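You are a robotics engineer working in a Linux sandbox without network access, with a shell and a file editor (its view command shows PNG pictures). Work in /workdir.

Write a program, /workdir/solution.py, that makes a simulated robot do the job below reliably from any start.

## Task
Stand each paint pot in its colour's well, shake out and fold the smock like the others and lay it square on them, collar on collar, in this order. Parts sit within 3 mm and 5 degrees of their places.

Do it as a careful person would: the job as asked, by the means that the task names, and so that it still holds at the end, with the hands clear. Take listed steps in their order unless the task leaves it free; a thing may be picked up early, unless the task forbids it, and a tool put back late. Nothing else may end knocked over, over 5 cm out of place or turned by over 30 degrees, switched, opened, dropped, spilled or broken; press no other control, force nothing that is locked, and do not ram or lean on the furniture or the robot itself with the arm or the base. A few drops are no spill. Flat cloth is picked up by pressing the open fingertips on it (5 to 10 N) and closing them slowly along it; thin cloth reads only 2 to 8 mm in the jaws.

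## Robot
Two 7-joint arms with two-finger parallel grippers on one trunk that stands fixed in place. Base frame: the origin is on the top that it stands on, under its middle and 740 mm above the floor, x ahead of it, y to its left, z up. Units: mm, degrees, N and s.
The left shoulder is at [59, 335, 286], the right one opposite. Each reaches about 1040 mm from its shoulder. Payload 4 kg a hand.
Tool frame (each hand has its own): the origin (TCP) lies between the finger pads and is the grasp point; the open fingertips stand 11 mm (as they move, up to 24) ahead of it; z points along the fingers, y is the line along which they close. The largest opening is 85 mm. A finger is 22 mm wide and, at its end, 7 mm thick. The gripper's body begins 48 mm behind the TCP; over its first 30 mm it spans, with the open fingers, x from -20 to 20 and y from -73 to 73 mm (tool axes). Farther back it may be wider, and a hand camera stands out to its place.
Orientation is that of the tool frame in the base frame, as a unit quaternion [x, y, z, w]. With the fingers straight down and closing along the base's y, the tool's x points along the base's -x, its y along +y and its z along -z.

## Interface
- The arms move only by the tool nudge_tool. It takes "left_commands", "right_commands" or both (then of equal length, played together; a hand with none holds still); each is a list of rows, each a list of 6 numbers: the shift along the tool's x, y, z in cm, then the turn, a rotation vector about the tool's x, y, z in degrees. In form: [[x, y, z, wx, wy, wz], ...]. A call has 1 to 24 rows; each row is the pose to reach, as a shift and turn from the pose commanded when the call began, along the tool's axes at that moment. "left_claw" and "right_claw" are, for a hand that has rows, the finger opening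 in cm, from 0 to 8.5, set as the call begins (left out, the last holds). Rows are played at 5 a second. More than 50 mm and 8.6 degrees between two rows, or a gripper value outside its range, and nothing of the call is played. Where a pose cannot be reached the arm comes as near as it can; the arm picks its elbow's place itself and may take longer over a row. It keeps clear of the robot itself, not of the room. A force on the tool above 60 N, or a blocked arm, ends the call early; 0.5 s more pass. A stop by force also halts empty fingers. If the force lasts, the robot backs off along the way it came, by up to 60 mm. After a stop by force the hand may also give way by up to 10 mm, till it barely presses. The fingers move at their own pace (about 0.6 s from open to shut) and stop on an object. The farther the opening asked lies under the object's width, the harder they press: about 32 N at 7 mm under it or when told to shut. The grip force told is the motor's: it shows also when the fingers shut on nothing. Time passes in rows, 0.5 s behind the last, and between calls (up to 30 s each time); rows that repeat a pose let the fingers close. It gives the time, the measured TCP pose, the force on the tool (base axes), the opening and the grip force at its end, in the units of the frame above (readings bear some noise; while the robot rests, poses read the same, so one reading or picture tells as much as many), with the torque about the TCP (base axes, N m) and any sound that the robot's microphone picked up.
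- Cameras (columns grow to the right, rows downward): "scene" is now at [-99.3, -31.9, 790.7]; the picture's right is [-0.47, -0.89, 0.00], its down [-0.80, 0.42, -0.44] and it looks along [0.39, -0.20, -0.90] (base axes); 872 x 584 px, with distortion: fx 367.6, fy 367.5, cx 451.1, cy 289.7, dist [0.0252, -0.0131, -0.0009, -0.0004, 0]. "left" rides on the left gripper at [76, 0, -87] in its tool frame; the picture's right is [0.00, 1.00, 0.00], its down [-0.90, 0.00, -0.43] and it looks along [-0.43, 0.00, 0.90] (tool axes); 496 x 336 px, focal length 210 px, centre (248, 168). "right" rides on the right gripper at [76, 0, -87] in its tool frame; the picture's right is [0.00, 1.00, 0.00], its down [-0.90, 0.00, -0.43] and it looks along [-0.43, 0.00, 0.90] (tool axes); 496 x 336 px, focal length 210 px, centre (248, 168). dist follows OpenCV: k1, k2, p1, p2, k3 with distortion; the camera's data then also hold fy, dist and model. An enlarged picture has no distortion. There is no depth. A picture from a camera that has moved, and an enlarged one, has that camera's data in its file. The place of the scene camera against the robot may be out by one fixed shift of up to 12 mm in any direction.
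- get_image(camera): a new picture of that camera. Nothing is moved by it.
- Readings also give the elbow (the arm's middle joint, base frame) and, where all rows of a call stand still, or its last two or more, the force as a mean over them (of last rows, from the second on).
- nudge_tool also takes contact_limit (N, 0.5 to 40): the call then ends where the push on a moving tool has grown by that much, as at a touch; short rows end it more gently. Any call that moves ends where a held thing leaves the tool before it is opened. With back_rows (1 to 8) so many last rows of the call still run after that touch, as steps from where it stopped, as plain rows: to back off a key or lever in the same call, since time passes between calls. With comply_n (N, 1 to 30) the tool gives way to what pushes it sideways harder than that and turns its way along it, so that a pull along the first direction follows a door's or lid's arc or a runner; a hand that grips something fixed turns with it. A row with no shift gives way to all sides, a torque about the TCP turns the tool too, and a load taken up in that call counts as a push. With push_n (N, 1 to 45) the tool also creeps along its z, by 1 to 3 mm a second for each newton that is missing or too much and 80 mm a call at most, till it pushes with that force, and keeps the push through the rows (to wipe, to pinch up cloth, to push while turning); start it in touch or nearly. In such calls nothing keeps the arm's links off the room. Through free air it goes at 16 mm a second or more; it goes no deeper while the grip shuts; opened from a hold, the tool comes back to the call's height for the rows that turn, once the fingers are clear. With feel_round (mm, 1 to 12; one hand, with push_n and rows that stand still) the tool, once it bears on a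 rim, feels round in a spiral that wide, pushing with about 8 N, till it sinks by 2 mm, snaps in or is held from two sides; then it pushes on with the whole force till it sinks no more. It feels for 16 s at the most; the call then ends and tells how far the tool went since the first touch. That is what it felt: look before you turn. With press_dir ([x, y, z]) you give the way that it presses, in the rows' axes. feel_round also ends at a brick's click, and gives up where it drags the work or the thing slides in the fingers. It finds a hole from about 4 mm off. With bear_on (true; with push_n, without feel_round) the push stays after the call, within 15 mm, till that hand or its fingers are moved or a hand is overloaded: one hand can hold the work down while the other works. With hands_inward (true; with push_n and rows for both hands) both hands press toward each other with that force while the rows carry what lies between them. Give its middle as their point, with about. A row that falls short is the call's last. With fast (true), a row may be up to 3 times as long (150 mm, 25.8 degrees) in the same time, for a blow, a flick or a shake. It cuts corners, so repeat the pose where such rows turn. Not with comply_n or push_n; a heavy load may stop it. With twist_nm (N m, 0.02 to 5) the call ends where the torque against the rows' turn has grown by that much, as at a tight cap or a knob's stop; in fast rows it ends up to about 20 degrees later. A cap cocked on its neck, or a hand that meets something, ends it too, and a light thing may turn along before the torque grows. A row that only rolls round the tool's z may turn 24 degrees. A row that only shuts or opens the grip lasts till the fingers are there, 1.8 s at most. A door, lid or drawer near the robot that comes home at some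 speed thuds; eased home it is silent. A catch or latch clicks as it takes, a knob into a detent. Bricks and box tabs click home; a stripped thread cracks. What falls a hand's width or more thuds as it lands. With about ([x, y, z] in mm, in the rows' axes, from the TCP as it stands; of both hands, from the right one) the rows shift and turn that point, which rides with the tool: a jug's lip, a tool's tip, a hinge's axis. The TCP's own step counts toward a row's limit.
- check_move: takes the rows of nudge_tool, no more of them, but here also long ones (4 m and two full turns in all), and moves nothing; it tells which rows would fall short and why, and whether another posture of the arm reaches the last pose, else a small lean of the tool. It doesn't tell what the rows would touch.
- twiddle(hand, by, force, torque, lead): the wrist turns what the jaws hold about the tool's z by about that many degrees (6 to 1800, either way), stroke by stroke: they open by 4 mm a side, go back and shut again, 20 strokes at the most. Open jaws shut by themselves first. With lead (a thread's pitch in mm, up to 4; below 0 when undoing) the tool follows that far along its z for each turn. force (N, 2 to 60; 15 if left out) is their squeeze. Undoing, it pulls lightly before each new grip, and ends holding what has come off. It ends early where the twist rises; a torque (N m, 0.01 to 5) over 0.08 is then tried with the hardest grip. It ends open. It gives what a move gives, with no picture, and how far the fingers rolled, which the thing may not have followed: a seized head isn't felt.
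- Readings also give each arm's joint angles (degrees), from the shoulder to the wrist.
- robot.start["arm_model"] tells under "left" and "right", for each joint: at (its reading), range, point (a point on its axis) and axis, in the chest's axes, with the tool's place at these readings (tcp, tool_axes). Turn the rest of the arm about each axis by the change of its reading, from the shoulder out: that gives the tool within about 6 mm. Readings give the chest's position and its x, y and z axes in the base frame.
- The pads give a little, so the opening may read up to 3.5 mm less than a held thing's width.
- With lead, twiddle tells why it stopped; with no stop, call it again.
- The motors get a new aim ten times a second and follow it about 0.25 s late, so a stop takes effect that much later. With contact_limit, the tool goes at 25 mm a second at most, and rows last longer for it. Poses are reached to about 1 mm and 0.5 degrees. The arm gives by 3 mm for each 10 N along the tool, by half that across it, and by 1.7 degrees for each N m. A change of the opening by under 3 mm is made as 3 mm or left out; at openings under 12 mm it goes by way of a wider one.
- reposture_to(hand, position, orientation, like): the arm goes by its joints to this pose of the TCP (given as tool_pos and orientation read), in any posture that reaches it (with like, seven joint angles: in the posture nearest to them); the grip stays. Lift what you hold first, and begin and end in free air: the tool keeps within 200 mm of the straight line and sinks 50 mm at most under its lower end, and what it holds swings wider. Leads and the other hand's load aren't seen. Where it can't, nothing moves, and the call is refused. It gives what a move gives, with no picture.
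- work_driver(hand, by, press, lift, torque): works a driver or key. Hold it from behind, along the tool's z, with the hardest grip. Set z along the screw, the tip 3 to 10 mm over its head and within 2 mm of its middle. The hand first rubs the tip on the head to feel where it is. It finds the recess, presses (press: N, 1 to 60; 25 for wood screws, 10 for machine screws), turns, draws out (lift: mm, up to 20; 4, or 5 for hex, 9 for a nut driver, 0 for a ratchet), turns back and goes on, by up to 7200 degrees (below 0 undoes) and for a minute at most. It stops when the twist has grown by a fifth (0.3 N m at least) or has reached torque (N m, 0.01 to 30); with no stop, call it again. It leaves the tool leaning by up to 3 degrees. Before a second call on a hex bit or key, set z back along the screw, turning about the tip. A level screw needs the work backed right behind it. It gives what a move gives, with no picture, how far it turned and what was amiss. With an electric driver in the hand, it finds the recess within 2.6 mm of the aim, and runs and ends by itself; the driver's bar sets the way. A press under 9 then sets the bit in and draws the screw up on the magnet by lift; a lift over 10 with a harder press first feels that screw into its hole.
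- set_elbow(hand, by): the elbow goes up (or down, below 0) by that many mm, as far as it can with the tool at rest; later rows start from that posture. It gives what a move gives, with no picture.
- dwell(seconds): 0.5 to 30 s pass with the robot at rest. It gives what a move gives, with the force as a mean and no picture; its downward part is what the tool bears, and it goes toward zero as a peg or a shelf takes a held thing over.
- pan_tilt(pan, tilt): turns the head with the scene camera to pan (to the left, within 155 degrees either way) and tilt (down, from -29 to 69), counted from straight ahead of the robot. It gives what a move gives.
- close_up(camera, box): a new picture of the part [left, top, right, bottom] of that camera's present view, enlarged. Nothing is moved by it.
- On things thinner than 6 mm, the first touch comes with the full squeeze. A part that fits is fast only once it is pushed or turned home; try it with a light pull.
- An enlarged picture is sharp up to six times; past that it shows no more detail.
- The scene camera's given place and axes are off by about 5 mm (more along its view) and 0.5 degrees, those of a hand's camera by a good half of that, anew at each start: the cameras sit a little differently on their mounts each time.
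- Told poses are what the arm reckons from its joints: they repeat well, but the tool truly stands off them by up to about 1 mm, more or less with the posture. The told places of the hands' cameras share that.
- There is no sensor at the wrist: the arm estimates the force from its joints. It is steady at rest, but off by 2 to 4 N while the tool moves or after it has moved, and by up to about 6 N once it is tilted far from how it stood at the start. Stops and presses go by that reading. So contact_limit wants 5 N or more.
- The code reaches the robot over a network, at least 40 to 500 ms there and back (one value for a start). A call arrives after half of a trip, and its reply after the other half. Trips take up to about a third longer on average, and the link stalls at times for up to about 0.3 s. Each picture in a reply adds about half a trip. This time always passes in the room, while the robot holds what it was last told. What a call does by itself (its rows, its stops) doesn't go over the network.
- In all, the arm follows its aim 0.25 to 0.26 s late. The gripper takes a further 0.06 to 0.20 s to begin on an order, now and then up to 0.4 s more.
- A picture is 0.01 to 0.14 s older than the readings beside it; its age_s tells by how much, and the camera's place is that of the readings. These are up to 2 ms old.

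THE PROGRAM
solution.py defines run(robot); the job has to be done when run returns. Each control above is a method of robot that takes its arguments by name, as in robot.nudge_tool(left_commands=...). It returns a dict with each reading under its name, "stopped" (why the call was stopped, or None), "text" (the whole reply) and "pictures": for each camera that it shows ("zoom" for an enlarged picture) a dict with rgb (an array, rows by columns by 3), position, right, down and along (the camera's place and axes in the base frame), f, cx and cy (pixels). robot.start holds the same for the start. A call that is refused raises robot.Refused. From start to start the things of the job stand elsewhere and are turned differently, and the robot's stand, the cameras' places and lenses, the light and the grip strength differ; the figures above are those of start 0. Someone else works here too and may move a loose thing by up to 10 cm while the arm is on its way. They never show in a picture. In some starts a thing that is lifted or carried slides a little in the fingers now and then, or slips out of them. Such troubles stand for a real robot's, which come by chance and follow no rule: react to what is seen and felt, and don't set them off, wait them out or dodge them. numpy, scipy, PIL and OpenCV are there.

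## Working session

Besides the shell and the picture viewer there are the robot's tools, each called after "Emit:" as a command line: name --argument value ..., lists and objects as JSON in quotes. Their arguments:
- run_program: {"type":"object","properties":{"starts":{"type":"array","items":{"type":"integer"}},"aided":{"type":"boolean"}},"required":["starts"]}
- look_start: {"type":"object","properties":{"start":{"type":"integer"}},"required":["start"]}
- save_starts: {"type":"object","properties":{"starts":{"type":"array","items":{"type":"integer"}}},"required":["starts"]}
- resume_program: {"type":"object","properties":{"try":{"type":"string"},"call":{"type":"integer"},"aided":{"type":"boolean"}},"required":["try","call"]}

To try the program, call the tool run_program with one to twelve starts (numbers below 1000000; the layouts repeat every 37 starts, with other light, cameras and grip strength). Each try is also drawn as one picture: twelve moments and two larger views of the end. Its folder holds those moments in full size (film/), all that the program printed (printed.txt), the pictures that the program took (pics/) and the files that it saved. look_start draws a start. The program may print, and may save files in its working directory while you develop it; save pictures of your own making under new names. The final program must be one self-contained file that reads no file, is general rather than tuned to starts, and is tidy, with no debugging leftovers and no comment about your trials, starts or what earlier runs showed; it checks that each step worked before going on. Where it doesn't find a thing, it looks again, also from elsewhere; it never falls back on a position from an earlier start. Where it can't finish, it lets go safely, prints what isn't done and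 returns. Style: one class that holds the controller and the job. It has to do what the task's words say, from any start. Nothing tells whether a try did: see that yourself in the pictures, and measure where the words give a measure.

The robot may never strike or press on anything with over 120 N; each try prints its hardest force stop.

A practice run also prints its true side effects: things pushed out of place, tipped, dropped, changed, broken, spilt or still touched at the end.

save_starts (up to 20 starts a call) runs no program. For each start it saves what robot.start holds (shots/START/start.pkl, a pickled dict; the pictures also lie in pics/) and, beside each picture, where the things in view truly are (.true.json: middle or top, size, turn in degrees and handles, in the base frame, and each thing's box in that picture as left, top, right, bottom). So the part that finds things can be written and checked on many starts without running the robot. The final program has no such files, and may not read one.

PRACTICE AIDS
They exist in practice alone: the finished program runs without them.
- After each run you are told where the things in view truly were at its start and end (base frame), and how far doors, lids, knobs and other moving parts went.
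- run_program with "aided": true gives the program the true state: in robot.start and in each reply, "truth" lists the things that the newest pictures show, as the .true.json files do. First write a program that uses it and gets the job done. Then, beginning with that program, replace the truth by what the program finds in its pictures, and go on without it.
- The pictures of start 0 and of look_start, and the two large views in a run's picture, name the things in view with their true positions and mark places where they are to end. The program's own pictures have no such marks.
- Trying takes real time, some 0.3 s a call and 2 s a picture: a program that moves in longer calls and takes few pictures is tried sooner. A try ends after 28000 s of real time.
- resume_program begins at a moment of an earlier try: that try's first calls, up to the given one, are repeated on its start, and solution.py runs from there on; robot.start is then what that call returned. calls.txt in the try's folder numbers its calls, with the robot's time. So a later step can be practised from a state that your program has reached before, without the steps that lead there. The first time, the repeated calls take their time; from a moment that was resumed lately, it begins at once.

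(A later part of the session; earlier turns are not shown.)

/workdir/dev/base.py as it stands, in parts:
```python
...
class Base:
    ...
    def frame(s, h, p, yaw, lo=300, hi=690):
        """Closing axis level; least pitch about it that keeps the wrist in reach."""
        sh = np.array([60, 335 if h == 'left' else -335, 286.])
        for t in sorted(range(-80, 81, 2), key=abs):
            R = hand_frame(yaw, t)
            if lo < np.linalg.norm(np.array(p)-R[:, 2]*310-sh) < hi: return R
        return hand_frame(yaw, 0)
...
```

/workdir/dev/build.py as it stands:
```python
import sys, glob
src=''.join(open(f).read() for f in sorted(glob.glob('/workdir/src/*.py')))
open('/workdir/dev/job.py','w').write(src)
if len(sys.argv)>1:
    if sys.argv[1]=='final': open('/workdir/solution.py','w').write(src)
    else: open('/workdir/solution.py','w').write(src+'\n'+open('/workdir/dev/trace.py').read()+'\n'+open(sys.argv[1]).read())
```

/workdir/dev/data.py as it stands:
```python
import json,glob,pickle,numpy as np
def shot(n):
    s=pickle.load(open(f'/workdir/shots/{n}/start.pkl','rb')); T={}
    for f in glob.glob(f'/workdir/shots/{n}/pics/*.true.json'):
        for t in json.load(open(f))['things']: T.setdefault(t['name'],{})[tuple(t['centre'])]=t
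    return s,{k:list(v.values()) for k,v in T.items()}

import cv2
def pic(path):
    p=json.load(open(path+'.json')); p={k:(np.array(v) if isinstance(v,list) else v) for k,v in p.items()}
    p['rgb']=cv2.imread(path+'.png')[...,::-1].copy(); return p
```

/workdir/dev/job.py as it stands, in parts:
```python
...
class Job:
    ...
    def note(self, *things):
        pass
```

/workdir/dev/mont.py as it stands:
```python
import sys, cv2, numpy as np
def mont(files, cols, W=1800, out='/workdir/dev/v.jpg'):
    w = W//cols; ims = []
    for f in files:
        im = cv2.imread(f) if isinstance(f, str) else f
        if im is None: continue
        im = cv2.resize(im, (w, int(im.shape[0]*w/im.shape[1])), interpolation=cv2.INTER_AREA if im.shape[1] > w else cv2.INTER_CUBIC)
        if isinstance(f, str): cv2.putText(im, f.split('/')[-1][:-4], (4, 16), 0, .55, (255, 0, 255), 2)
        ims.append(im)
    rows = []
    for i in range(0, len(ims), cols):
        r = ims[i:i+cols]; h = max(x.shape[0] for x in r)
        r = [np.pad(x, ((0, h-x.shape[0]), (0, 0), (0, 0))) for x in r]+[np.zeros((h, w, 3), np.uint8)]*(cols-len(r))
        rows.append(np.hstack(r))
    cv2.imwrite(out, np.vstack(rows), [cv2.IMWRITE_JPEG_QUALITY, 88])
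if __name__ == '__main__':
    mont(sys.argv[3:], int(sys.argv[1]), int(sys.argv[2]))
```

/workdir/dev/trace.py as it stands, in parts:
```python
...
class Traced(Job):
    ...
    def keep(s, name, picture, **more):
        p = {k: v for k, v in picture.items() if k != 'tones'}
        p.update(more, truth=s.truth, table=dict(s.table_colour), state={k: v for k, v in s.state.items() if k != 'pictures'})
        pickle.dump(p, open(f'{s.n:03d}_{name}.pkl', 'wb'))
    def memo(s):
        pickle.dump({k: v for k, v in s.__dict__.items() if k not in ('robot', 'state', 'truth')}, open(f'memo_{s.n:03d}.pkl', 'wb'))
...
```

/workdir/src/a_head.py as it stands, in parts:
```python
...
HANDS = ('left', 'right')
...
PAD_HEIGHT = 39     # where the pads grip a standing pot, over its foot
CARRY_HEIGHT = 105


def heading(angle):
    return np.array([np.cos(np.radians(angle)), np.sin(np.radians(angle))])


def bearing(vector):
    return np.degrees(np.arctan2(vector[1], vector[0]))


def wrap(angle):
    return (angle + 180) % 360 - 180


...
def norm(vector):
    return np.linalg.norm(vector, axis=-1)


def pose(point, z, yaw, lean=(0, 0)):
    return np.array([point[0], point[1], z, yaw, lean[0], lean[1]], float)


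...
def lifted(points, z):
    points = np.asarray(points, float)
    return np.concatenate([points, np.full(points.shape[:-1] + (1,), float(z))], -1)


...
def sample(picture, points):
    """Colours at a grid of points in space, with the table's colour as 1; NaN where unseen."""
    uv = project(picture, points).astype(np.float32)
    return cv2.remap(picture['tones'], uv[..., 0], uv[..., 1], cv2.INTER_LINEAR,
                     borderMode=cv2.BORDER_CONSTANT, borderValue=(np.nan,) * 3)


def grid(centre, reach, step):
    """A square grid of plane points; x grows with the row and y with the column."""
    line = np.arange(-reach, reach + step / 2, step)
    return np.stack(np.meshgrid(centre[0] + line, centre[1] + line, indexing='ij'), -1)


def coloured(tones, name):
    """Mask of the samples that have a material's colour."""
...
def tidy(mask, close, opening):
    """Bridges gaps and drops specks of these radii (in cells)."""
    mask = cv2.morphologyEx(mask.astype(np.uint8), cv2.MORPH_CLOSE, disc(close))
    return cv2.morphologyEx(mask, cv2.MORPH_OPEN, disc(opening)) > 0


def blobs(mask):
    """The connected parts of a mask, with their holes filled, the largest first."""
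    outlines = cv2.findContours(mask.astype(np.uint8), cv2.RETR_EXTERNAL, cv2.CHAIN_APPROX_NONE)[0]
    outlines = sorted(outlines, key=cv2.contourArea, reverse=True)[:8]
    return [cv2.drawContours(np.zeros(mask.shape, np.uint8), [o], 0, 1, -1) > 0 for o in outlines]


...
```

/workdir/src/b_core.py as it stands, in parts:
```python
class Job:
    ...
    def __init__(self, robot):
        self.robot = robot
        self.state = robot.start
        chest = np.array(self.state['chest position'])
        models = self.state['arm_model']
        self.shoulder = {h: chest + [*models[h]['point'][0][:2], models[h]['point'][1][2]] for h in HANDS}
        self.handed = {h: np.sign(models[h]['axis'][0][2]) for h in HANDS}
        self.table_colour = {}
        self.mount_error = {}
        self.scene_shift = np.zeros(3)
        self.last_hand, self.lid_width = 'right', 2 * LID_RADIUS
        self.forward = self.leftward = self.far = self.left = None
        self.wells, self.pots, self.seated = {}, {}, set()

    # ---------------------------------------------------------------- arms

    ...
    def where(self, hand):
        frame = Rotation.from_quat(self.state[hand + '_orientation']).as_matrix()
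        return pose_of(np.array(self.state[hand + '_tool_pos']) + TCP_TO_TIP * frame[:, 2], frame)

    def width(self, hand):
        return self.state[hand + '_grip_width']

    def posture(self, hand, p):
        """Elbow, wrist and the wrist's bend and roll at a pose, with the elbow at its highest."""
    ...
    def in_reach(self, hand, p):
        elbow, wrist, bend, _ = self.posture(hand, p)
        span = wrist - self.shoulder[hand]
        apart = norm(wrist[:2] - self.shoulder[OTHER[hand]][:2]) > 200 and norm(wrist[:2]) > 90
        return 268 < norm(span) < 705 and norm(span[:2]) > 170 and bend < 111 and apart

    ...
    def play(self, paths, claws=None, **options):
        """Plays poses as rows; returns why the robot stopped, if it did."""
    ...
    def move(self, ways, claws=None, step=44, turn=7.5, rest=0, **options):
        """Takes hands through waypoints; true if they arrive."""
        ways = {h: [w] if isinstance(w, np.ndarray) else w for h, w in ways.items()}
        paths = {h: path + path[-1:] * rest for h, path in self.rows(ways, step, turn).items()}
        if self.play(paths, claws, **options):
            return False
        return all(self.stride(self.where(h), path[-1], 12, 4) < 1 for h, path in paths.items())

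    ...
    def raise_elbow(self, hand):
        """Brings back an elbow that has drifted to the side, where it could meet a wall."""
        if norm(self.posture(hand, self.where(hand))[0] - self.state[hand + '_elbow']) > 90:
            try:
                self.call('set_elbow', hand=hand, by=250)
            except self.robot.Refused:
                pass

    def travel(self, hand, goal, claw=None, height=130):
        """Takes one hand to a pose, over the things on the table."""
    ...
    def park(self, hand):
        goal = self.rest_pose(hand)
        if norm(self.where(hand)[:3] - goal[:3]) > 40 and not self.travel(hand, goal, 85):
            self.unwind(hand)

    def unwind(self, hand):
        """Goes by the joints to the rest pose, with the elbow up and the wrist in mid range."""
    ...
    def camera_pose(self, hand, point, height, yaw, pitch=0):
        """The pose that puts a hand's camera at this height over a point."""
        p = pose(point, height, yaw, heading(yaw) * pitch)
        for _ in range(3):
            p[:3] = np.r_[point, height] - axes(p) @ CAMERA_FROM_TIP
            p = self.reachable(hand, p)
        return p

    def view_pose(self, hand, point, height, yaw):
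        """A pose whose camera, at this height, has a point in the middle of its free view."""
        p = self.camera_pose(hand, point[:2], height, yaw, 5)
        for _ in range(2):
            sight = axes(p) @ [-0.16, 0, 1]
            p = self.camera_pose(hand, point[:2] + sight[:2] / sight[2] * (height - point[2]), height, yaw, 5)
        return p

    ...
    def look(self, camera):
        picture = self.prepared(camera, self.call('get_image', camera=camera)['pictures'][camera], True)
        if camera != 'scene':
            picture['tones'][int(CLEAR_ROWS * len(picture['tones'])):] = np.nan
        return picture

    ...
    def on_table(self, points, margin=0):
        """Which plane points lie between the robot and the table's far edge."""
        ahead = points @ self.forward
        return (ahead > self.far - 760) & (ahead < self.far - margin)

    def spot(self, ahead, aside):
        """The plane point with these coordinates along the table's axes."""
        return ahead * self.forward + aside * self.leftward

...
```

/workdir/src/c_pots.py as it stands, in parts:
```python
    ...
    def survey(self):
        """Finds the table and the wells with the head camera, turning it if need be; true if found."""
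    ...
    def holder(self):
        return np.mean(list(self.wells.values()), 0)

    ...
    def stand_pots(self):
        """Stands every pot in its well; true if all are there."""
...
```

View /workdir/dev/v.jpg

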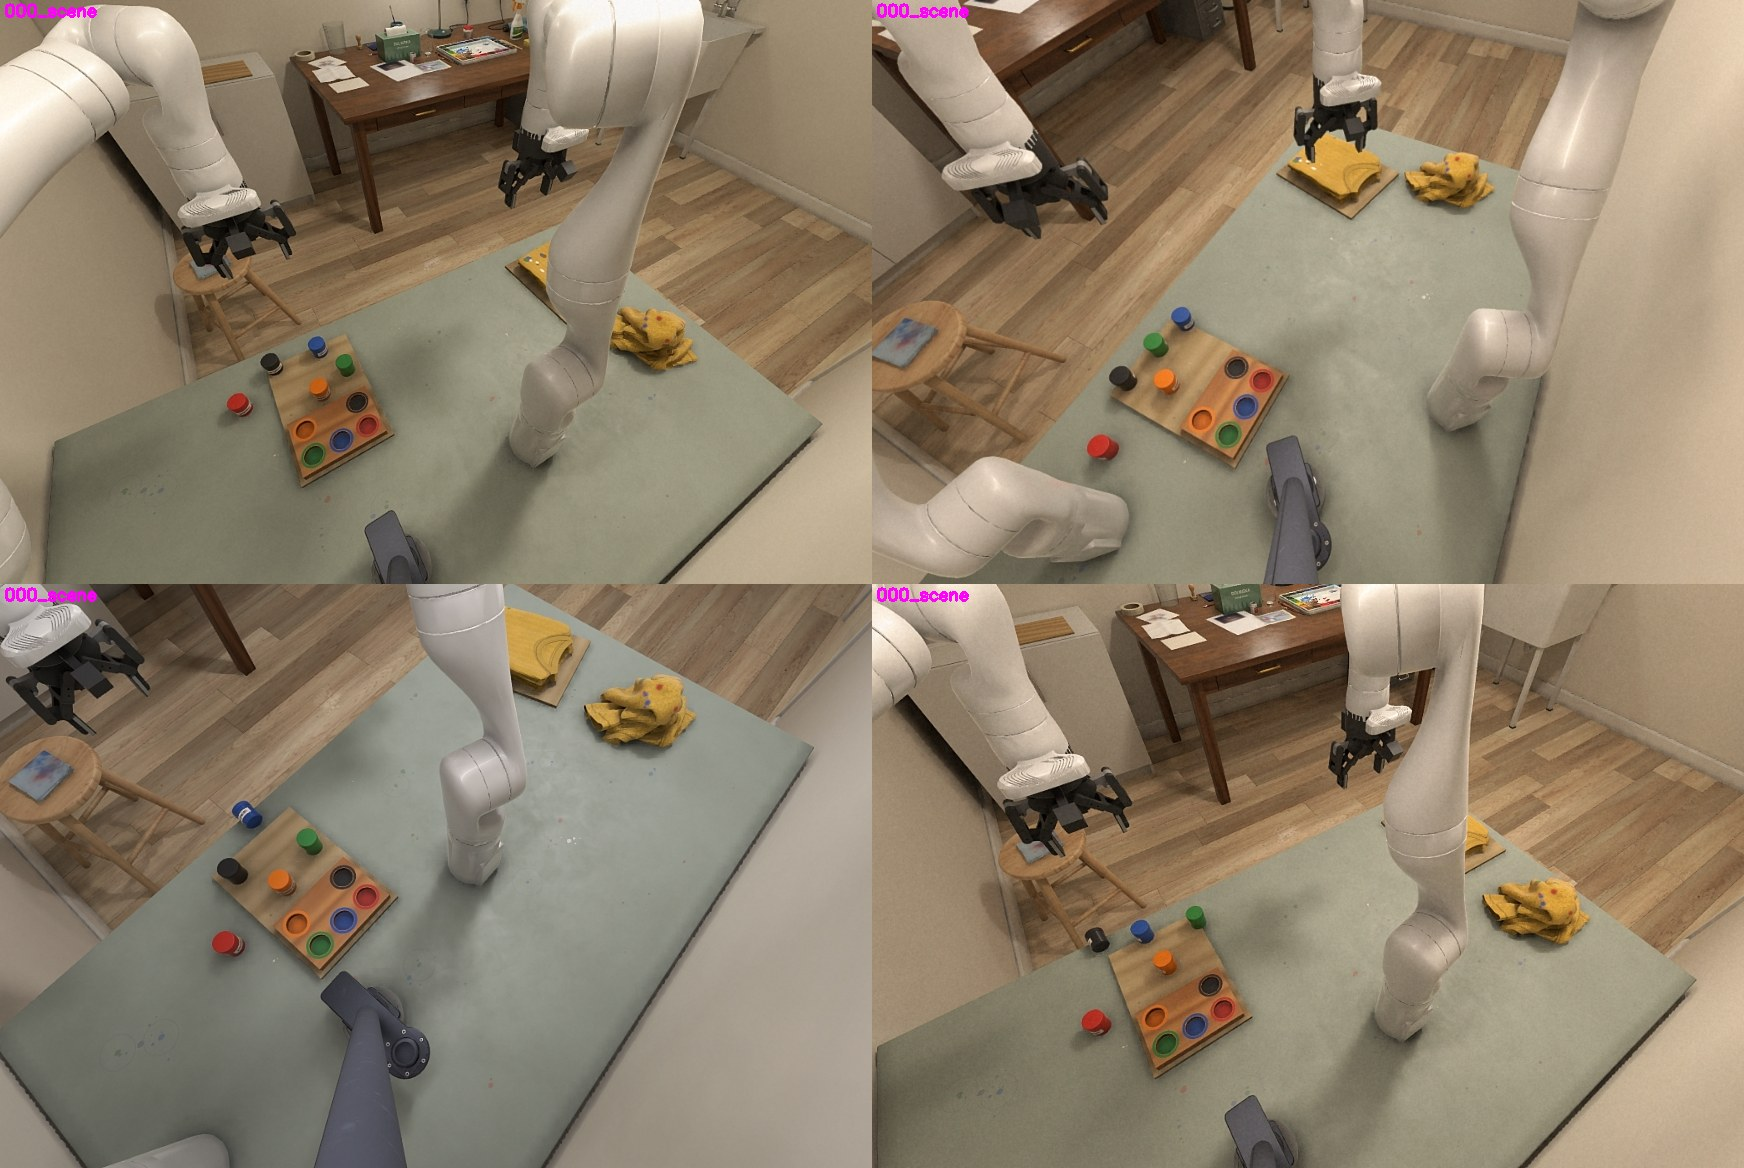

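```bash
cd /workdir && python dev/mont.py 3 1800 runs/020_start1/r2.png runs/020_start1/s2.png runs/019_start1/s1.png runs/017_start1/r1.png runs/017_start1/l1.png runs/018_start1/r1.png runs/018_start1/l4.png runs/015_start1/r*.png; python - <<'EOF'
import sys; sys.path.insert(0,'/workdir/dev')
from data import *
import numpy as np
rows=[]
for n in range(37):
    s,T=shot(n)
    g=lambda k:(T[k][0]['centre'] if k in T else None)
    pb=g('pots board'); f=T.get('folded smock'); h=T.get('yellow painting smock')
    top=max(f,key=lambda t:t['centre'][2]) if f else None
    print(n,'PB',pb and [round(x) for x in pb[:2]],'pile',top and ([round(x) for x in top['centre']],round(top['turn']) if 'turn' in top else [k for k in top]),'heap',h and [round(x) for x in h[0]['centre'][:2]])
EOF
```

```text
0 PB [270, 165] pile None heap [-31, -627]
1 PB [370, 15] pile ([384, -702, 40], ['name', 'centre', 'size', 'yaw', 'tilt', 'foot_top_z']) heap [110, -748]
2 PB [370, 15] pile ([408, -708, 40], ['name', 'centre', 'size', 'yaw', 'tilt', 'foot_top_z']) heap [67, -746]
3 PB [370, 15] pile ([404, -736, 40], ['name', 'centre', 'size', 'yaw', 'tilt', 'foot_top_z']) heap [67, -747]
4 PB [320, -35] pile ([329, -824, 40], ['name', 'centre', 'size', 'yaw', 'tilt', 'foot_top_z']) heap [32, -803]
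5 PB [370, 15] pile ([406, -733, 40], ['name', 'centre', 'size', 'yaw', 'tilt', 'foot_top_z']) heap [106, -756]
6 PB [251, 130] pile ([751, -326, 40], ['name', 'centre', 'size', 'yaw', 'tilt', 'foot_top_z', 'box']) heap [607, -610]
7 PB [370, 165] pile ([398, -591, 40], ['name', 'centre', 'size', 'yaw', 'tilt', 'foot_top_z']) heap [95, -615]
8 PB [270, -85] pile ([309, -815, 40], ['name', 'centre', 'size', 'yaw', 'tilt', 'foot_top_z']) heap [-12, -840]
9 PB [370, 215] pile None heap [84, -521]
10 PB [270, 115] pile None heap [-19, -632]
11 PB [270, 15] pile ([297, -730, 40], ['name', 'centre', 'size', 'yaw', 'tilt', 'foot_top_z']) heap [-2, -748]
12 PB [370, 115] pile ([394, -645, 40], ['name', 'centre', 'size', 'yaw', 'tilt', 'foot_top_z']) heap [94, -647]
13 PB [270, 65] pile ([306, -709, 40], ['name', 'centre', 'size', 'yaw', 'tilt', 'foot_top_z']) heap [-29, -670]
14 PB [370, 15] pile ([387, -671, 40], ['name', 'centre', 'size', 'yaw', 'tilt', 'foot_top_z']) heap [104, -760]
15 PB [320, -35] pile ([372, -779, 40], ['name', 'centre', 'size', 'yaw', 'tilt', 'foot_top_z']) heap [41, -785]
16 PB [370, 115] pile ([393, -628, 40], ['name', 'centre', 'size', 'yaw', 'tilt', 'foot_top_z']) heap [98, -614]
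17 PB [370, 15] pile ([379, -759, 40], ['name', 'centre', 'size', 'yaw', 'tilt', 'foot_top_z']) heap [60, -767]
18 PB [370, -85] pile ([394, -787, 40], ['name', 'centre', 'size', 'yaw', 'tilt', 'foot_top_z']) heap [103, -833]
19 PB [370, 15] pile ([401, -730, 40], ['name', 'centre', 'size', 'yaw', 'tilt', 'foot_top_z']) heap [64, -763]
20 PB [270, 165] pile ([299, -530, 40], ['name', 'centre', 'size', 'yaw', 'tilt', 'foot_top_z']) heap [-49, -615]
21 PB [370, 15] pile ([394, -740, 40], ['name', 'centre', 'size', 'yaw', 'tilt', 'foot_top_z']) heap [63, -765]
22 PB [270, -85] pile ([300, -748, 40], ['name', 'centre', 'size', 'yaw', 'tilt', 'foot_top_z']) heap [-34, -864]
23 PB [370, 165] pile None heap [85, -582]
24 PB [251, 130] pile ([816, -389, 40], ['name', 'centre', 'size', 'yaw', 'tilt', 'foot_top_z', 'box']) heap [586, -639]
25 PB [370, 15] pile ([382, -746, 40], ['name', 'centre', 'size', 'yaw', 'tilt', 'foot_top_z']) heap [82, -769]
26 PB [370, 15] pile ([406, -770, 40], ['name', 'centre', 'size', 'yaw', 'tilt', 'foot_top_z']) heap [66, -774]
27 PB [370, 15] pile ([391, -665, 40], ['name', 'centre', 'size', 'yaw', 'tilt', 'foot_top_z']) heap [77, -732]
28 PB [251, 131] pile None heap [584, -630]
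29 PB [370, 115] pile ([405, -655, 40], ['name', 'centre', 'size', 'yaw', 'tilt', 'foot_top_z']) heap [92, -678]
30 PB [270, 115] pile ([308, -632, 40], ['name', 'centre', 'size', 'yaw', 'tilt', 'foot_top_z']) heap [7, -653]
31 PB [370, -85] pile ([401, -807, 40], ['name', 'centre', 'size', 'yaw', 'tilt', 'foot_top_z']) heap [88, -866]
32 PB [320, 165] pile None heap [-8, -636]
33 PB [270, -85] pile None heap [-14, -861]
34 PB [370, -85] pile ([400, -798, 40], ['name', 'centre', 'size', 'yaw', 'tilt', 'foot_top_z']) heap [91, -886]
35 PB [270, 65] pile ([282, -634, 40], ['name', 'centre', 'size', 'yaw', 'tilt', 'foot_top_z']) heap [-57, -710]
36 PB [320, -35] pile ([355, -761, 40], ['name', 'centre', 'size', 'yaw', 'tilt', 'foot_top_z']) heap [48, -814]
```

View /workdir/dev/v.jpg

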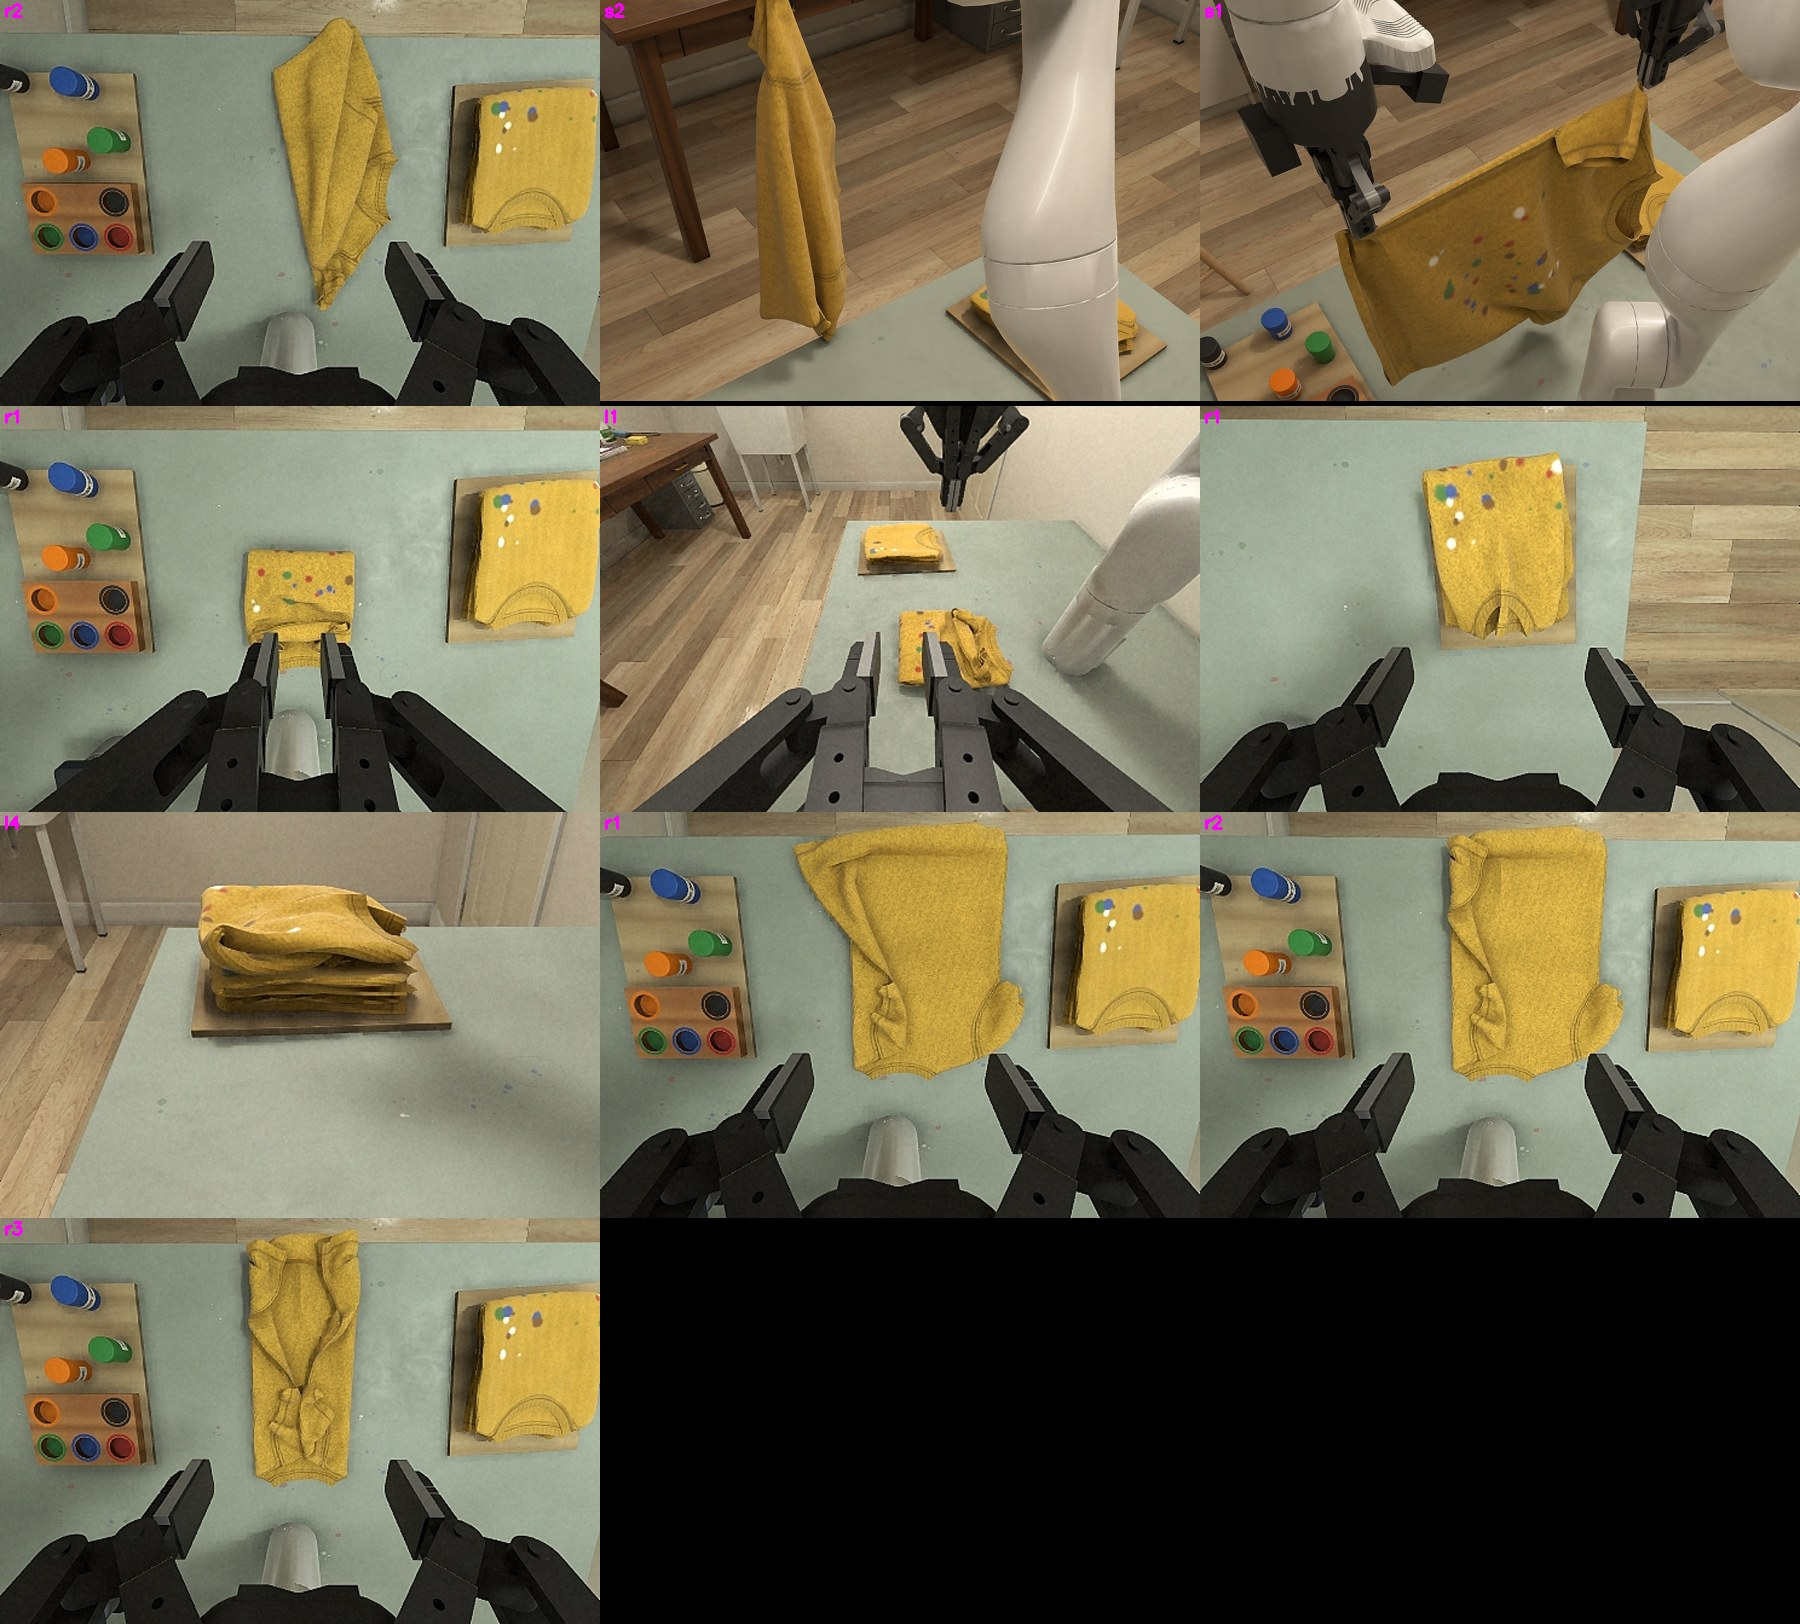

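```bash
cd /workdir && cat > src/d_cloth.py <<'EOF'

    # ---------------------------------------------------------------- finding the smocks

    def overlook(self, point, height=560, yaw=0):
        """A close view of what lies round a point, from straight above with the right hand's camera."""
        self.park('left')
        self.travel('right', self.camera_pose('right', point, height, bearing(self.forward) + yaw, -9), 85, 200)
        return self.look('right')

    def cloth_patches(self, picture, height):
        """Plane points, where the picture shows the table off the pile, and the patches of cloth there."""
        points = grid(picture['position'], 520, 3)
        tones = sample(picture, lifted(points, height))
        known = np.isfinite(tones[..., 0]) & self.on_table(points, 2)
        if self.pile is not None:
            known &= (abs(local(points, self.pile)) > FOLDED / 2 + 28).any(-1)
        cloth = tidy(tidy(coloured(tones, 'cloth') & known, 0, 1), 2, 1)
        return points, known, [patch for patch in blobs(cloth) if patch.sum() > 250]

    def find_pile(self):
        """Finds the pile's middle and the heading of its collars; true if found."""
        for aside in (-730, -560, -880):
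            self.pile = None
            picture = self.overlook(self.holder() + self.spot(80, aside), yaw=-90)
            points, _, patches = self.cloth_patches(picture, PILE_TOP)
            for patch in patches:
                middle, size, angle = cv2.minAreaRect(points[patch].astype(np.float32))
                if patch.sum() * 9 > 0.85 * np.prod(size) and norm(np.sort(size) - FOLDED - 10) < 45:
                    self.pile = np.r_[middle, angle + 90 * (size[1] > size[0])]
                    self.keep('pile', picture, pile=self.pile)
                    return True
        return False

    def bench(self):
        """The free stretch of table between the pots and the pile: its left and right end and its depth."""
        corners = placed(grid((0, 0), 1, 2).reshape(-1, 2) * (FOLDED / 2 + 20), self.pile)
        depth = self.far - self.shoulder['right'][:2] @ self.forward - 88
        return self.holder() @ self.leftward - 105, (corners @ self.leftward).max(), depth

    def find_smock(self):
        """The loose smock as plane points, known cells and its cells, from straight above; None if not found."""
        left, right, _ = self.bench()
        bench = self.spot(self.far - 210, (left + right) / 2)
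        for point in (self.smock, bench, self.pile[:2] - 300 * self.forward, bench - 300 * self.forward):
            for _ in range(3):
                behind = abs(wrap(bearing(point - self.shoulder['right'][:2]) - bearing(self.forward))) > 70
                picture = self.overlook(point, yaw=-90 * behind)
                points, known, patches = self.cloth_patches(picture, 8)
                if not patches:
                    break
                self.smock = points[patches[0]].mean(0)
                if norm(self.smock - point) < 90:
                    self.keep('smock', picture, pile=self.pile, far=self.far, forward=self.forward)
                    return points, known, patches[0]
                point = self.smock
        return None

    # ---------------------------------------------------------------- handling cloth

    def pinch_pose(self, hand, point, closing):
        """Cost and pose for a pinch on the table with the jaws closing about along a heading."""
        best = (np.inf, None)
        for twist, side, pitch in itertools.product(range(-60, 61, 15), (90, -90), range(-32, 33, 8)):
            p = pose(point, 6, closing + twist + side, heading(closing + twist + side) * pitch)
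            roll = abs(self.posture(hand, p)[3])
            if roll < 140 and self.in_reach(hand, p) and self.in_reach(hand, p + [0, 0, 40, 0, 0, 0]):
                cost = abs(twist) / 15 + abs(pitch) / 10 + roll / 200 + heading(p[3]) @ self.leftward / 2
                best = min(best, (cost, p), key=lambda option: option[0])
        return best

    def pinch(self, poses, opening):
        """Presses open fingertips on the cloth and shuts them; true if each hand has some."""
        for hand in poses:
            self.raise_elbow(hand)
        ways = {}
        for hand, p in poses.items():
            here = self.where(hand)
            ways[hand] = [pose(here, max(here[2], 130), here[3], here[4:]), pose(p, 130, p[3], p[4:]), pose(p, 25, p[3], p[4:])]
        if not self.move(ways, dict.fromkeys(poses, opening)):
            return False
        self.grip(dict.fromkeys(poses), 5, push_n=7)
        self.grip(dict.fromkeys(poses, 0), 2, push_n=7)
        return self.holds_cloth(*poses)

    def holds_cloth(self, *hands):
        return all(self.width(hand) > 0.9 for hand in hands)

    def release(self, hands, opening=30):
        """Lets the cloth go and lifts the hands off it."""
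        self.grip(dict.fromkeys(hands, opening), 2)
        self.move({h: self.where(h) + [0, 0, 110, 0, 0, 0] for h in hands})

    def shake(self, hands):
        """Flaps what the hands hold to and fro."""
        swings = [np.r_[self.forward * 55, -25, 0, 0, 0], np.r_[self.forward * -25, 15, 0, 0, 0]]
        self.play({h: [self.where(h) + s for s in swings * 3] + [self.where(h)] * 5 for h in hands}, fast=True)

    def take_ends(self, points, cloth):
        """Lifts the smock by a tip, trails it on the table and takes the farthest tip as well; true if both are held."""
        left, right, _ = self.bench()
        cells = points[cloth]
        tip = cells[norm(cells - cells.mean(0)).argmax()]
        tip = cells[norm(cells - tip) < 32].mean(0)
        cost, grip = self.pinch_pose('right', tip, bearing(tip - cells.mean(0)) + 90)
        if cost == np.inf or not self.pinch({'right': grip}, 45):
            return False
        base, along = self.shoulder['right'][:2], bearing(self.forward)
        start = self.spot(self.far - 90, left + 65)
        way = [pose(cells.mean(0), 300, grip[3])]
        for angle in np.linspace(bearing(cells.mean(0) - base), bearing(start - base), 4)[:-1]:
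            way.append(pose(base + heading(angle) * np.clip(norm(cells.mean(0) - base), 380, 500), 620, angle))
        self.move({'right': way + [pose(start, 600, along - 30)]})
        self.move({'right': [pose(start, 400, along - 60), pose(self.spot(self.far - 150, left - 455), 200, along - 90)]})
        if not self.holds_cloth('right'):
            return False
        self.travel('left', self.view_pose('left', np.r_[self.spot(self.far - 140, left - 90), 0], 400, along - 90), 85)
        picture = self.look('left')
        self.keep('tail', picture, pile=self.pile, far=self.far, forward=self.forward)
        points, _, patches = self.cloth_patches(picture, 8)
        if not patches:
            return False
        cells = points[patches[0]]
        tip = cells[norm(cells - self.where('right')[:2]).argmax()]
        tip = cells[norm(cells - tip) < 30].mean(0)
        cost, grip = self.pinch_pose('left', tip, along)
        return cost < np.inf and self.pinch({'left': grip}, 45)

    def carry(self, ahead, heights, span, middle, yaws):
        """Poses of both hands, this far apart along the table, at their places ahead and their heights."""
        ahead, heights = np.broadcast_to(ahead, 2), np.broadcast_to(heights, 2)
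        return {h: pose(self.spot(self.far + ahead[i], middle + (0.5 - i) * span), heights[i], yaws[i])
                for i, h in enumerate(HANDS)}

    def follow(self, stations, **options):
        return self.move({h: [station[h] for station in stations] for h in HANDS}, **options)

    def shake_out(self, middle, rise, longest):
        """Lifts the smock past the table's edge, pulls it taut and shakes it; gives the span and yaws, or None."""
        first, second = (self.where(h) for h in HANDS)
        turn = wrap(bearing(self.leftward) - bearing(first[:2] - second[:2]))
        yaws = [first[3] + turn, second[3] + turn]
        span = norm(first[:3] - second[:3]) - 15
        self.move({h: pose(p, max(p[2], 150), p[3]) for h, p in zip(HANDS, (first, second))})
        self.follow([self.carry(-60, 400 + rise, span, middle, yaws), self.carry(55, 420 + rise, span, middle, yaws)], rest=2)
        if not self.holds_cloth(*HANDS):
            return None
        self.follow([self.carry(55, 420 + rise, longest, middle, yaws)], step=6, contact_limit=5)
        span = norm(self.where('left')[:2] - self.where('right')[:2]) - 10
        self.follow([self.carry(55, 420 + rise, span, middle, yaws)])
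        self.shake(HANDS)
        self.note('span', span)
        self.keep('hang', self.look('scene'))
        return (span, yaws) if self.holds_cloth(*HANDS) else None

    def lay_open(self):
        """Shakes out the smock that both hands hold and draws it in over the table's edge."""
        left, right, depth = self.bench()
        middle = left - 255
        held = self.shake_out(middle, np.zeros(2), 540)
        if held:
            span, yaws = held
            end = -min(depth, 360)
            short = min(span, left - right - 30)
            self.follow([self.carry(40, 230, span, middle, yaws), self.carry(-170, 200, span, middle, yaws),
                         self.carry(end + 20, 70, span, middle, yaws),
                         self.carry(end, 14, short, min(middle + (span - short) / 2, left - 15 - short / 2), yaws)], step=35)
            self.smock = self.spot(self.far - 190, middle)
        self.release(HANDS)
EOF
python - <<'EOF'
p='/workdir/src/a_head.py'; s=open(p).read()
s=s.replace('''CARRY_HEIGHT = 105
''','''CARRY_HEIGHT = 105

# The smocks. Points on one are given from the middle of its hem: to the side, then toward the collar.
HALF_OUTLINE = np.array([[0, 0], [160, 0], [158, 255], [190, 228], [245, 300], [140, 373], [52, 422], [0, 412]])
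FOLDED, PILE_TOP = np.array([189, 229]), 51
''')
s=s.replace('''def pose(point, z''','''def placed(points, frame):
    """Plane points from a frame [x, y, heading], whose second axis has that heading, in the base frame."""
    return frame[:2] + np.asarray(points) @ [heading(frame[2] - 90), heading(frame[2])]


def local(points, frame):
    return (points - frame[:2]) @ np.array([heading(frame[2] - 90), heading(frame[2])]).T


def pose(point, z''')
open(p,'w').write(s)
p='/workdir/src/b_core.py'; s=open(p).read()
s=s.replace('''        self.wells, self.pots, self.seated = {}, {}, set()
''','''        self.wells, self.pots, self.seated = {}, {}, set()
        self.pile = self.smock = None
''')
open(p,'w').write(s)
EOF
cat > dev/c1.py <<'EOF'
def run(robot):
    j = Traced(robot)
    j.survey()
    for h in HANDS: j.unwind(h)
    print('pots', j.stand_pots())
    for h in HANDS: j.park(h)
    j.memo()
    print('pile', j.find_pile(), j.pile, j.bench())
    j.smock = j.pile[:2] - 300 * j.forward
    points, known, cloth = j.find_smock()
    ok = j.take_ends(points, cloth)
    print('ends', ok); j.memo()
    if ok: j.lay_open()
    else: j.release(HANDS)
    j.find_smock(); j.park('right'); j.memo()
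EOF
python dev/build.py dev/c1.py
```

```text
(no output)
```

Emit:
run_program --starts '[1,22,20,6,34,9]' --aided true

```text
start 1: the program ran to its end; ended at 267 s after 171 calls; force stops 0; side effects: none; picture: runs/028_start1/film.png
truly, at the start (base frame, mm): paint pot middle [446.0, 179.0, 23.0], turned -34.0 degrees; paint pot middle [496.0, -13.0, 32.0], turned -17.0 degrees; paint pot middle [415.0, -53.0, 32.0], turned 100.0 degrees; paint pot middle [506.0, 94.0, 32.0], turned -109.0 degrees; paint pot middle [385.0, 17.0, 32.0], turned -74.0 degrees; yellow painting smock middle [110.0, -748.0, 32.0], its own corners (two of the hem, then the upper outer ends) [[105.0, -827.0, 1.0], [105.0, -754.0, 1.0], [214.0, -711.0, 1.0], [27.0, -793.0, 1.0]], the middle of its top edge [142.0, -668.0, 5.0], 21% lying open; folded smock middle [384.0, -702.0, 40.0], turned 95.0 degrees; pots board middle [370.0, 15.0, 5.0], turned 90.0 degrees; folded smock middle [371.0, -709.0, 19.0], turned 92.0 degrees; beech pot holder middle [288.0, 15.0, 18.0], turned 90.0 degrees; smock board middle [379.0, -707.0, 5.0], turned 93.0 degrees
truly, at the end (base frame, mm): paint pot middle [259.0, -43.0, 40.0], turned -33.0 degrees; paint pot middle [258.0, 14.0, 40.0], turned 14.0 degrees; paint pot middle [258.0, 74.0, 40.0], turned 100.0 degrees; paint pot middle [318.0, -43.0, 40.0], turned -110.0 degrees; paint pot middle [319.0, 73.0, 40.0], turned -65.0 degrees; yellow painting smock middle [277.0, -387.0, 7.0], its own corners (two of the hem, then the upper outer ends) [[370.0, -336.0, 11.0], [224.0, -128.0, 3.0], [455.0, -281.0, 2.0], [267.0, -555.0, 7.0]], the middle of its top edge [361.0, -519.0, 7.0], 55% lying open; folded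 smock middle [384.0, -702.0, 40.0], turned 95.0 degrees
pots True
pile True [ 386.6 -703.2    3.6] (np.float64(-87.36279639984973), np.float64(-578.2411094503775), np.float64(426.91194609178694))
ends True

start 22: the program ran to its end; ended at 369 s after 248 calls; force stops 0; side effects: none; picture: runs/028_start22/film.png
truly, at the start (base frame, mm): paint pot middle [351.0, 61.0, 18.0], turned -6.0 degrees; paint pot middle [464.0, -116.0, 18.0], turned -86.0 degrees; paint pot middle [347.0, -156.0, 32.0], turned -144.0 degrees; paint pot middle [465.0, -24.0, 19.0], turned 98.0 degrees; paint pot middle [280.0, -98.0, 32.0], turned -90.0 degrees; yellow painting smock middle [-34.0, -864.0, 32.0], its own corners (two of the hem, then the upper outer ends) [[-1.0, -936.0, 1.0], [-35.0, -871.0, 1.0], [40.0, -782.0, 1.0], [-86.0, -942.0, 1.0]], the middle of its top edge [-43.0, -778.0, 5.0], 20% lying open; folded smock middle [300.0, -748.0, 40.0], turned 84.0 degrees; folded smock middle [290.0, -745.0, 19.0], turned 81.0 degrees; smock board middle [295.0, -752.0, 5.0], turned 83.0 degrees; pots board middle [270.0, -85.0, 5.0], turned 90.0 degrees; beech pot holder middle [188.0, -85.0, 18.0], turned 90.0 degrees
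truly, at the end (base frame, mm): paint pot middle [157.0, -143.0, 40.0], turned -42.0 degrees; paint pot middle [154.0, -84.0, 40.0], turned -78.0 degrees; paint pot middle [154.0, -26.0, 40.0], turned -129.0 degrees; paint pot middle [471.0, 19.0, 19.0], turned -174.0 degrees; paint pot middle [214.0, -25.0, 40.0], turned -75.0 degrees; yellow painting smock middle [325.0, -605.0, 42.0], its own corners (two of the hem, then the upper outer ends) [[278.0, -531.0, 2.0], [313.0, -588.0, 25.0], [293.0, -608.0, 1.0], [397.0, -470.0, 11.0]], the middle of its top edge [370.0, -602.0, 4.0], 19% lying open; folded smock middle [300.0, -748.0, 40.0], turned 84.0 degrees; folded smock middle [290.0, -745.0, 19.0], turned 81.0 degrees
pots False
pile True [ 299.4 -751.7  172.9] (np.float64(-187.4580387951859), np.float64(-621.4178832119787), np.float64(329.6005923821483))
ends False

start 20: the program ran to its end; ended at 255 s after 166 calls; force stops 0; side effects: none; picture: runs/028_start20/film.png
truly, at the start (base frame, mm): paint pot middle [339.0, 244.0, 32.0], turned -33.0 degrees; paint pot middle [461.0, 121.0, 18.0], turned -94.0 degrees; paint pot middle [315.0, 97.0, 32.0], turned 100.0 degrees; paint pot middle [407.0, 241.0, 32.0], turned -88.0 degrees; paint pot middle [315.0, 165.0, 32.0], turned 150.0 degrees; yellow painting smock middle [-49.0, -615.0, 32.0], its own corners (two of the hem, then the upper outer ends) [[-58.0, -694.0, 1.0], [-54.0, -621.0, 1.0], [57.0, -584.0, 1.0], [-134.0, -656.0, 1.0]], the middle of its top edge [-12.0, -537.0, 5.0], 20% lying open; pots board middle [270.0, 165.0, 5.0], turned 90.0 degrees; beech pot holder middle [188.0, 165.0, 18.0], turned 90.0 degrees; folded smock middle [299.0, -530.0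, 40.0], turned 88.0 degrees; folded smock middle [289.0, -530.0, 19.0], turned 85.0 degrees; smock board middle [294.0, -534.0, 5.0], turned 87.0 degrees
truly, at the end (base frame, mm): paint pot middle [159.0, 106.0, 40.0], turned -21.0 degrees; paint pot middle [158.0, 165.0, 40.0], turned -144.0 degrees; paint pot middle [159.0, 224.0, 40.0], turned 175.0 degrees; paint pot middle [219.0, 106.0, 40.0], turned -103.0 degrees; paint pot middle [219.0, 223.0, 40.0], turned 165.0 degrees; yellow painting smock middle [315.0, -359.0, 33.0], its own corners (two of the hem, then the upper outer ends) [[322.0, -251.0, 2.0], [308.0, -329.0, 20.0], [295.0, -401.0, 1.0], [430.0, -240.0, 1.0]], the middle of its top edge [367.0, -348.0, 5.0], 23% lying open; folded smock middle [299.0, -530.0, 40.0], turned 88.0 degrees; folded smock middle [289.0, -530.0, 19.0], turned 85.0 degrees; smock board middle [294.0, -534.0, 5.0], turned 87.0 degrees; pots board middle [270.0, 165.0, 5.0], turned 90.0 degrees
pots True
pile True [ 297.6 -531.4  177.4] (np.float64(59.50195103524703), np.float64(-410.8980575854127), np.float64(326.22966920469014))
ends False

start 6: the program crashed; ended at 245 s after 151 calls; force stops 0; side effects: none; picture: runs/028_start6/film.png
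truly, at the start (base frame, mm): paint pot middle [180.0, 313.0, 23.0], turned -180.0 degrees; paint pot middle [396.0, 139.0, 32.0], turned 2.0 degrees; paint pot middle [353.0, 199.0, 32.0], turned 94.0 degrees; paint pot middle [299.0, 267.0, 32.0], turned 93.0 degrees; paint pot middle [265.0, 187.0, 32.0], turned 29.0 degrees; yellow painting smock middle [607.0, -610.0, 32.0], its own corners (two of the hem, then the upper outer ends) [[649.0, -677.0, 2.0], [607.0, -618.0, 1.0], [670.0, -519.0, 1.0], [566.0, -695.0, 1.0]], the middle of its top edge [586.0, -526.0, 5.0], 20% lying open; folded smock middle [751.0, -326.0, 40.0], turned 123.0 degrees; pots board middle [251.0, 130.0, 5.0], turned 135.0 degrees; folded smock middle [742.0, -332.0, 19.0], turned 121.0 degrees; smock board middle [749.0, -333.0, 5.0], turned 122.0 degrees; beech pot holder middle [193.0, 72.0, 18.0], turned 135.0 degrees
truly, at the end (base frame, mm): paint pot middle [214.0, 10.0, 40.0], turned 151.0 degrees; paint pot middle [173.0, 52.0, 40.0], turned 33.0 degrees; paint pot middle [130.0, 92.0, 40.0], turned 104.0 degrees; paint pot middle [256.0, 52.0, 40.0], turned 78.0 degrees; paint pot middle [174.0, 135.0, 40.0], turned 30.0 degrees; yellow painting smock middle [607.0, -610.0, 32.0], its own corners (two of the hem, then the upper outer ends) [[649.0, -677.0, 2.0], [607.0, -618.0, 1.0], [670.0, -519.0, 1.0], [566.0, -695.0, 1.0]], the middle of its top edge [586.0, -526.0, 5.0], 20% lying open
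pots True
Traceback (most recent call last):
  File "solution.py", line 1039, in run
    print('pile', j.find_pile(), j.pile, j.bench())
                                         ~~~~~~~^^
  File "solution.py", line 852, in bench
    corners = placed(grid((0, 0), 1, 2).reshape(-1, 2) * (FOLDED / 2 + 20), self.pile)
  File "solution.py", line 56, in placed
    return frame[:2] + np.asarray(points) @ [heading(frame[2] - 90), heading(frame[2])]
           ~~~~~^^^^
TypeError: 'NoneType' object is not subscriptable

start 34: the program ran to its end; ended at 294 s after 160 calls; force stops 0; side effects: none; picture: runs/028_start34/film.png
truly, at the start (base frame, mm): paint pot middle [382.0, 56.0, 23.0], turned 16.0 degrees; paint pot middle [515.0, -179.0, 32.0], turned 119.0 degrees; paint pot middle [415.0, -153.0, 32.0], turned 100.0 degrees; paint pot middle [492.0, -20.0, 32.0], turned -150.0 degrees; paint pot middle [440.0, -94.0, 32.0], turned 95.0 degrees; yellow painting smock middle [91.0, -886.0, 32.0], its own corners (two of the hem, then the upper outer ends) [[103.0, -964.0, 1.0], [88.0, -893.0, 1.0], [186.0, -828.0, 1.0], [19.0, -947.0, 1.0]], the middle of its top edge [106.0, -801.0, 5.0], 21% lying open; folded smock middle [400.0, -798.0, 40.0], turned 76.0 degrees; folded smock middle [390.0, -797.0, 19.0], turned 74.0 degrees; smock board middle [393.0, -801.0, 5.0], turned 75.0 degrees; pots board middle [370.0, -85.0, 5.0], turned 90.0 degrees; beech pot holder middle [288.0, -85.0, 18.0], turned 90.0 degrees
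truly, at the end (base frame, mm): paint pot middle [257.0, -142.0, 40.0], turned 15.0 degrees; paint pot middle [260.0, -86.0, 40.0], turned 149.0 degrees; paint pot middle [263.0, -27.0, 40.0], turned 127.0 degrees; paint pot middle [315.0, -147.0, 40.0], turned -150.0 degrees; paint pot middle [322.0, -29.0, 40.0], turned 109.0 degrees; yellow painting smock middle [261.0, -477.0, 8.0], its own corners (two of the hem, then the upper outer ends) [[386.0, -433.0, 17.0], [209.0, -206.0, 2.0], [438.0, -392.0, 3.0], [238.0, -653.0, 7.0]], the middle of its top edge [318.0, -622.0, 2.0], 50% lying open; folded smock middle [400.0, -798.0, 40.0], turned 76.0 degrees
pots True
pile True [ 400.6 -802.8  165.5] (np.float64(-193.09208118163633), np.float64(-660.929950593516), np.float64(430.33504956682793))
ends True

start 9: the program ran to its end; ended at 287 s after 158 calls; force stops 0; side effects: none; picture: runs/028_start9/film.png
truly, at the start (base frame, mm): paint pot middle [361.0, 399.0, 23.0], turned -162.0 degrees; paint pot middle [510.0, 145.0, 32.0], turned -131.0 degrees; paint pot middle [423.0, 132.0, 32.0], turned 175.0 degrees; paint pot middle [480.0, 311.0, 32.0], turned 124.0 degrees; paint pot middle [415.0, 215.0, 32.0], turned 150.0 degrees; yellow painting smock middle [84.0, -521.0, 32.0], its own corners (two of the hem, then the upper outer ends) [[113.0, -595.0, 1.0], [83.0, -529.0, 1.0], [163.0, -444.0, 1.0], [28.0, -597.0, 1.0]], the middle of its top edge [80.0, -435.0, 5.0], 21% lying open; pots board middle [370.0, 215.0, 5.0], turned 90.0 degrees; beech pot holder middle [288.0, 215.0, 18.0], turned 90.0 degrees
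truly, at the end (base frame, mm): paint pot middle [257.0, 158.0, 40.0], turned 138.0 degrees; paint pot middle [258.0, 215.0, 40.0], turned -161.0 degrees; paint pot middle [258.0, 274.0, 40.0], turned 175.0 degrees; paint pot middle [318.0, 158.0, 40.0], turned 94.0 degrees; paint pot middle [318.0, 274.0, 40.0], turned 149.0 degrees; yellow painting smock middle [430.0, -233.0, 15.0], its own corners (two of the hem, then the upper outer ends) [[498.0, -174.0, 10.0], [509.0, -2.0, 5.0], [453.0, -79.0, 8.0], [415.0, -362.0, 1.0]], the middle of its top edge [421.0, -291.0, 5.0], 39% lying open; folded smock middle [413.0, -534.0, 40.0], turned 93.0 degrees; folded smock middle [401.0, -540.0, 19.0], turned 90.0 degrees; smock board middle [408.0, -539.0, 5.0], turned 92.0 degrees; pots board middle [370.0, 215.0, 5.0], turned 90.0 degrees
pots True
pile True [ 410.7 -539.8    2.7] (np.float64(109.24535573752877), np.float64(-421.3830443210211), np.float64(430.3643136710016))
ends False
```

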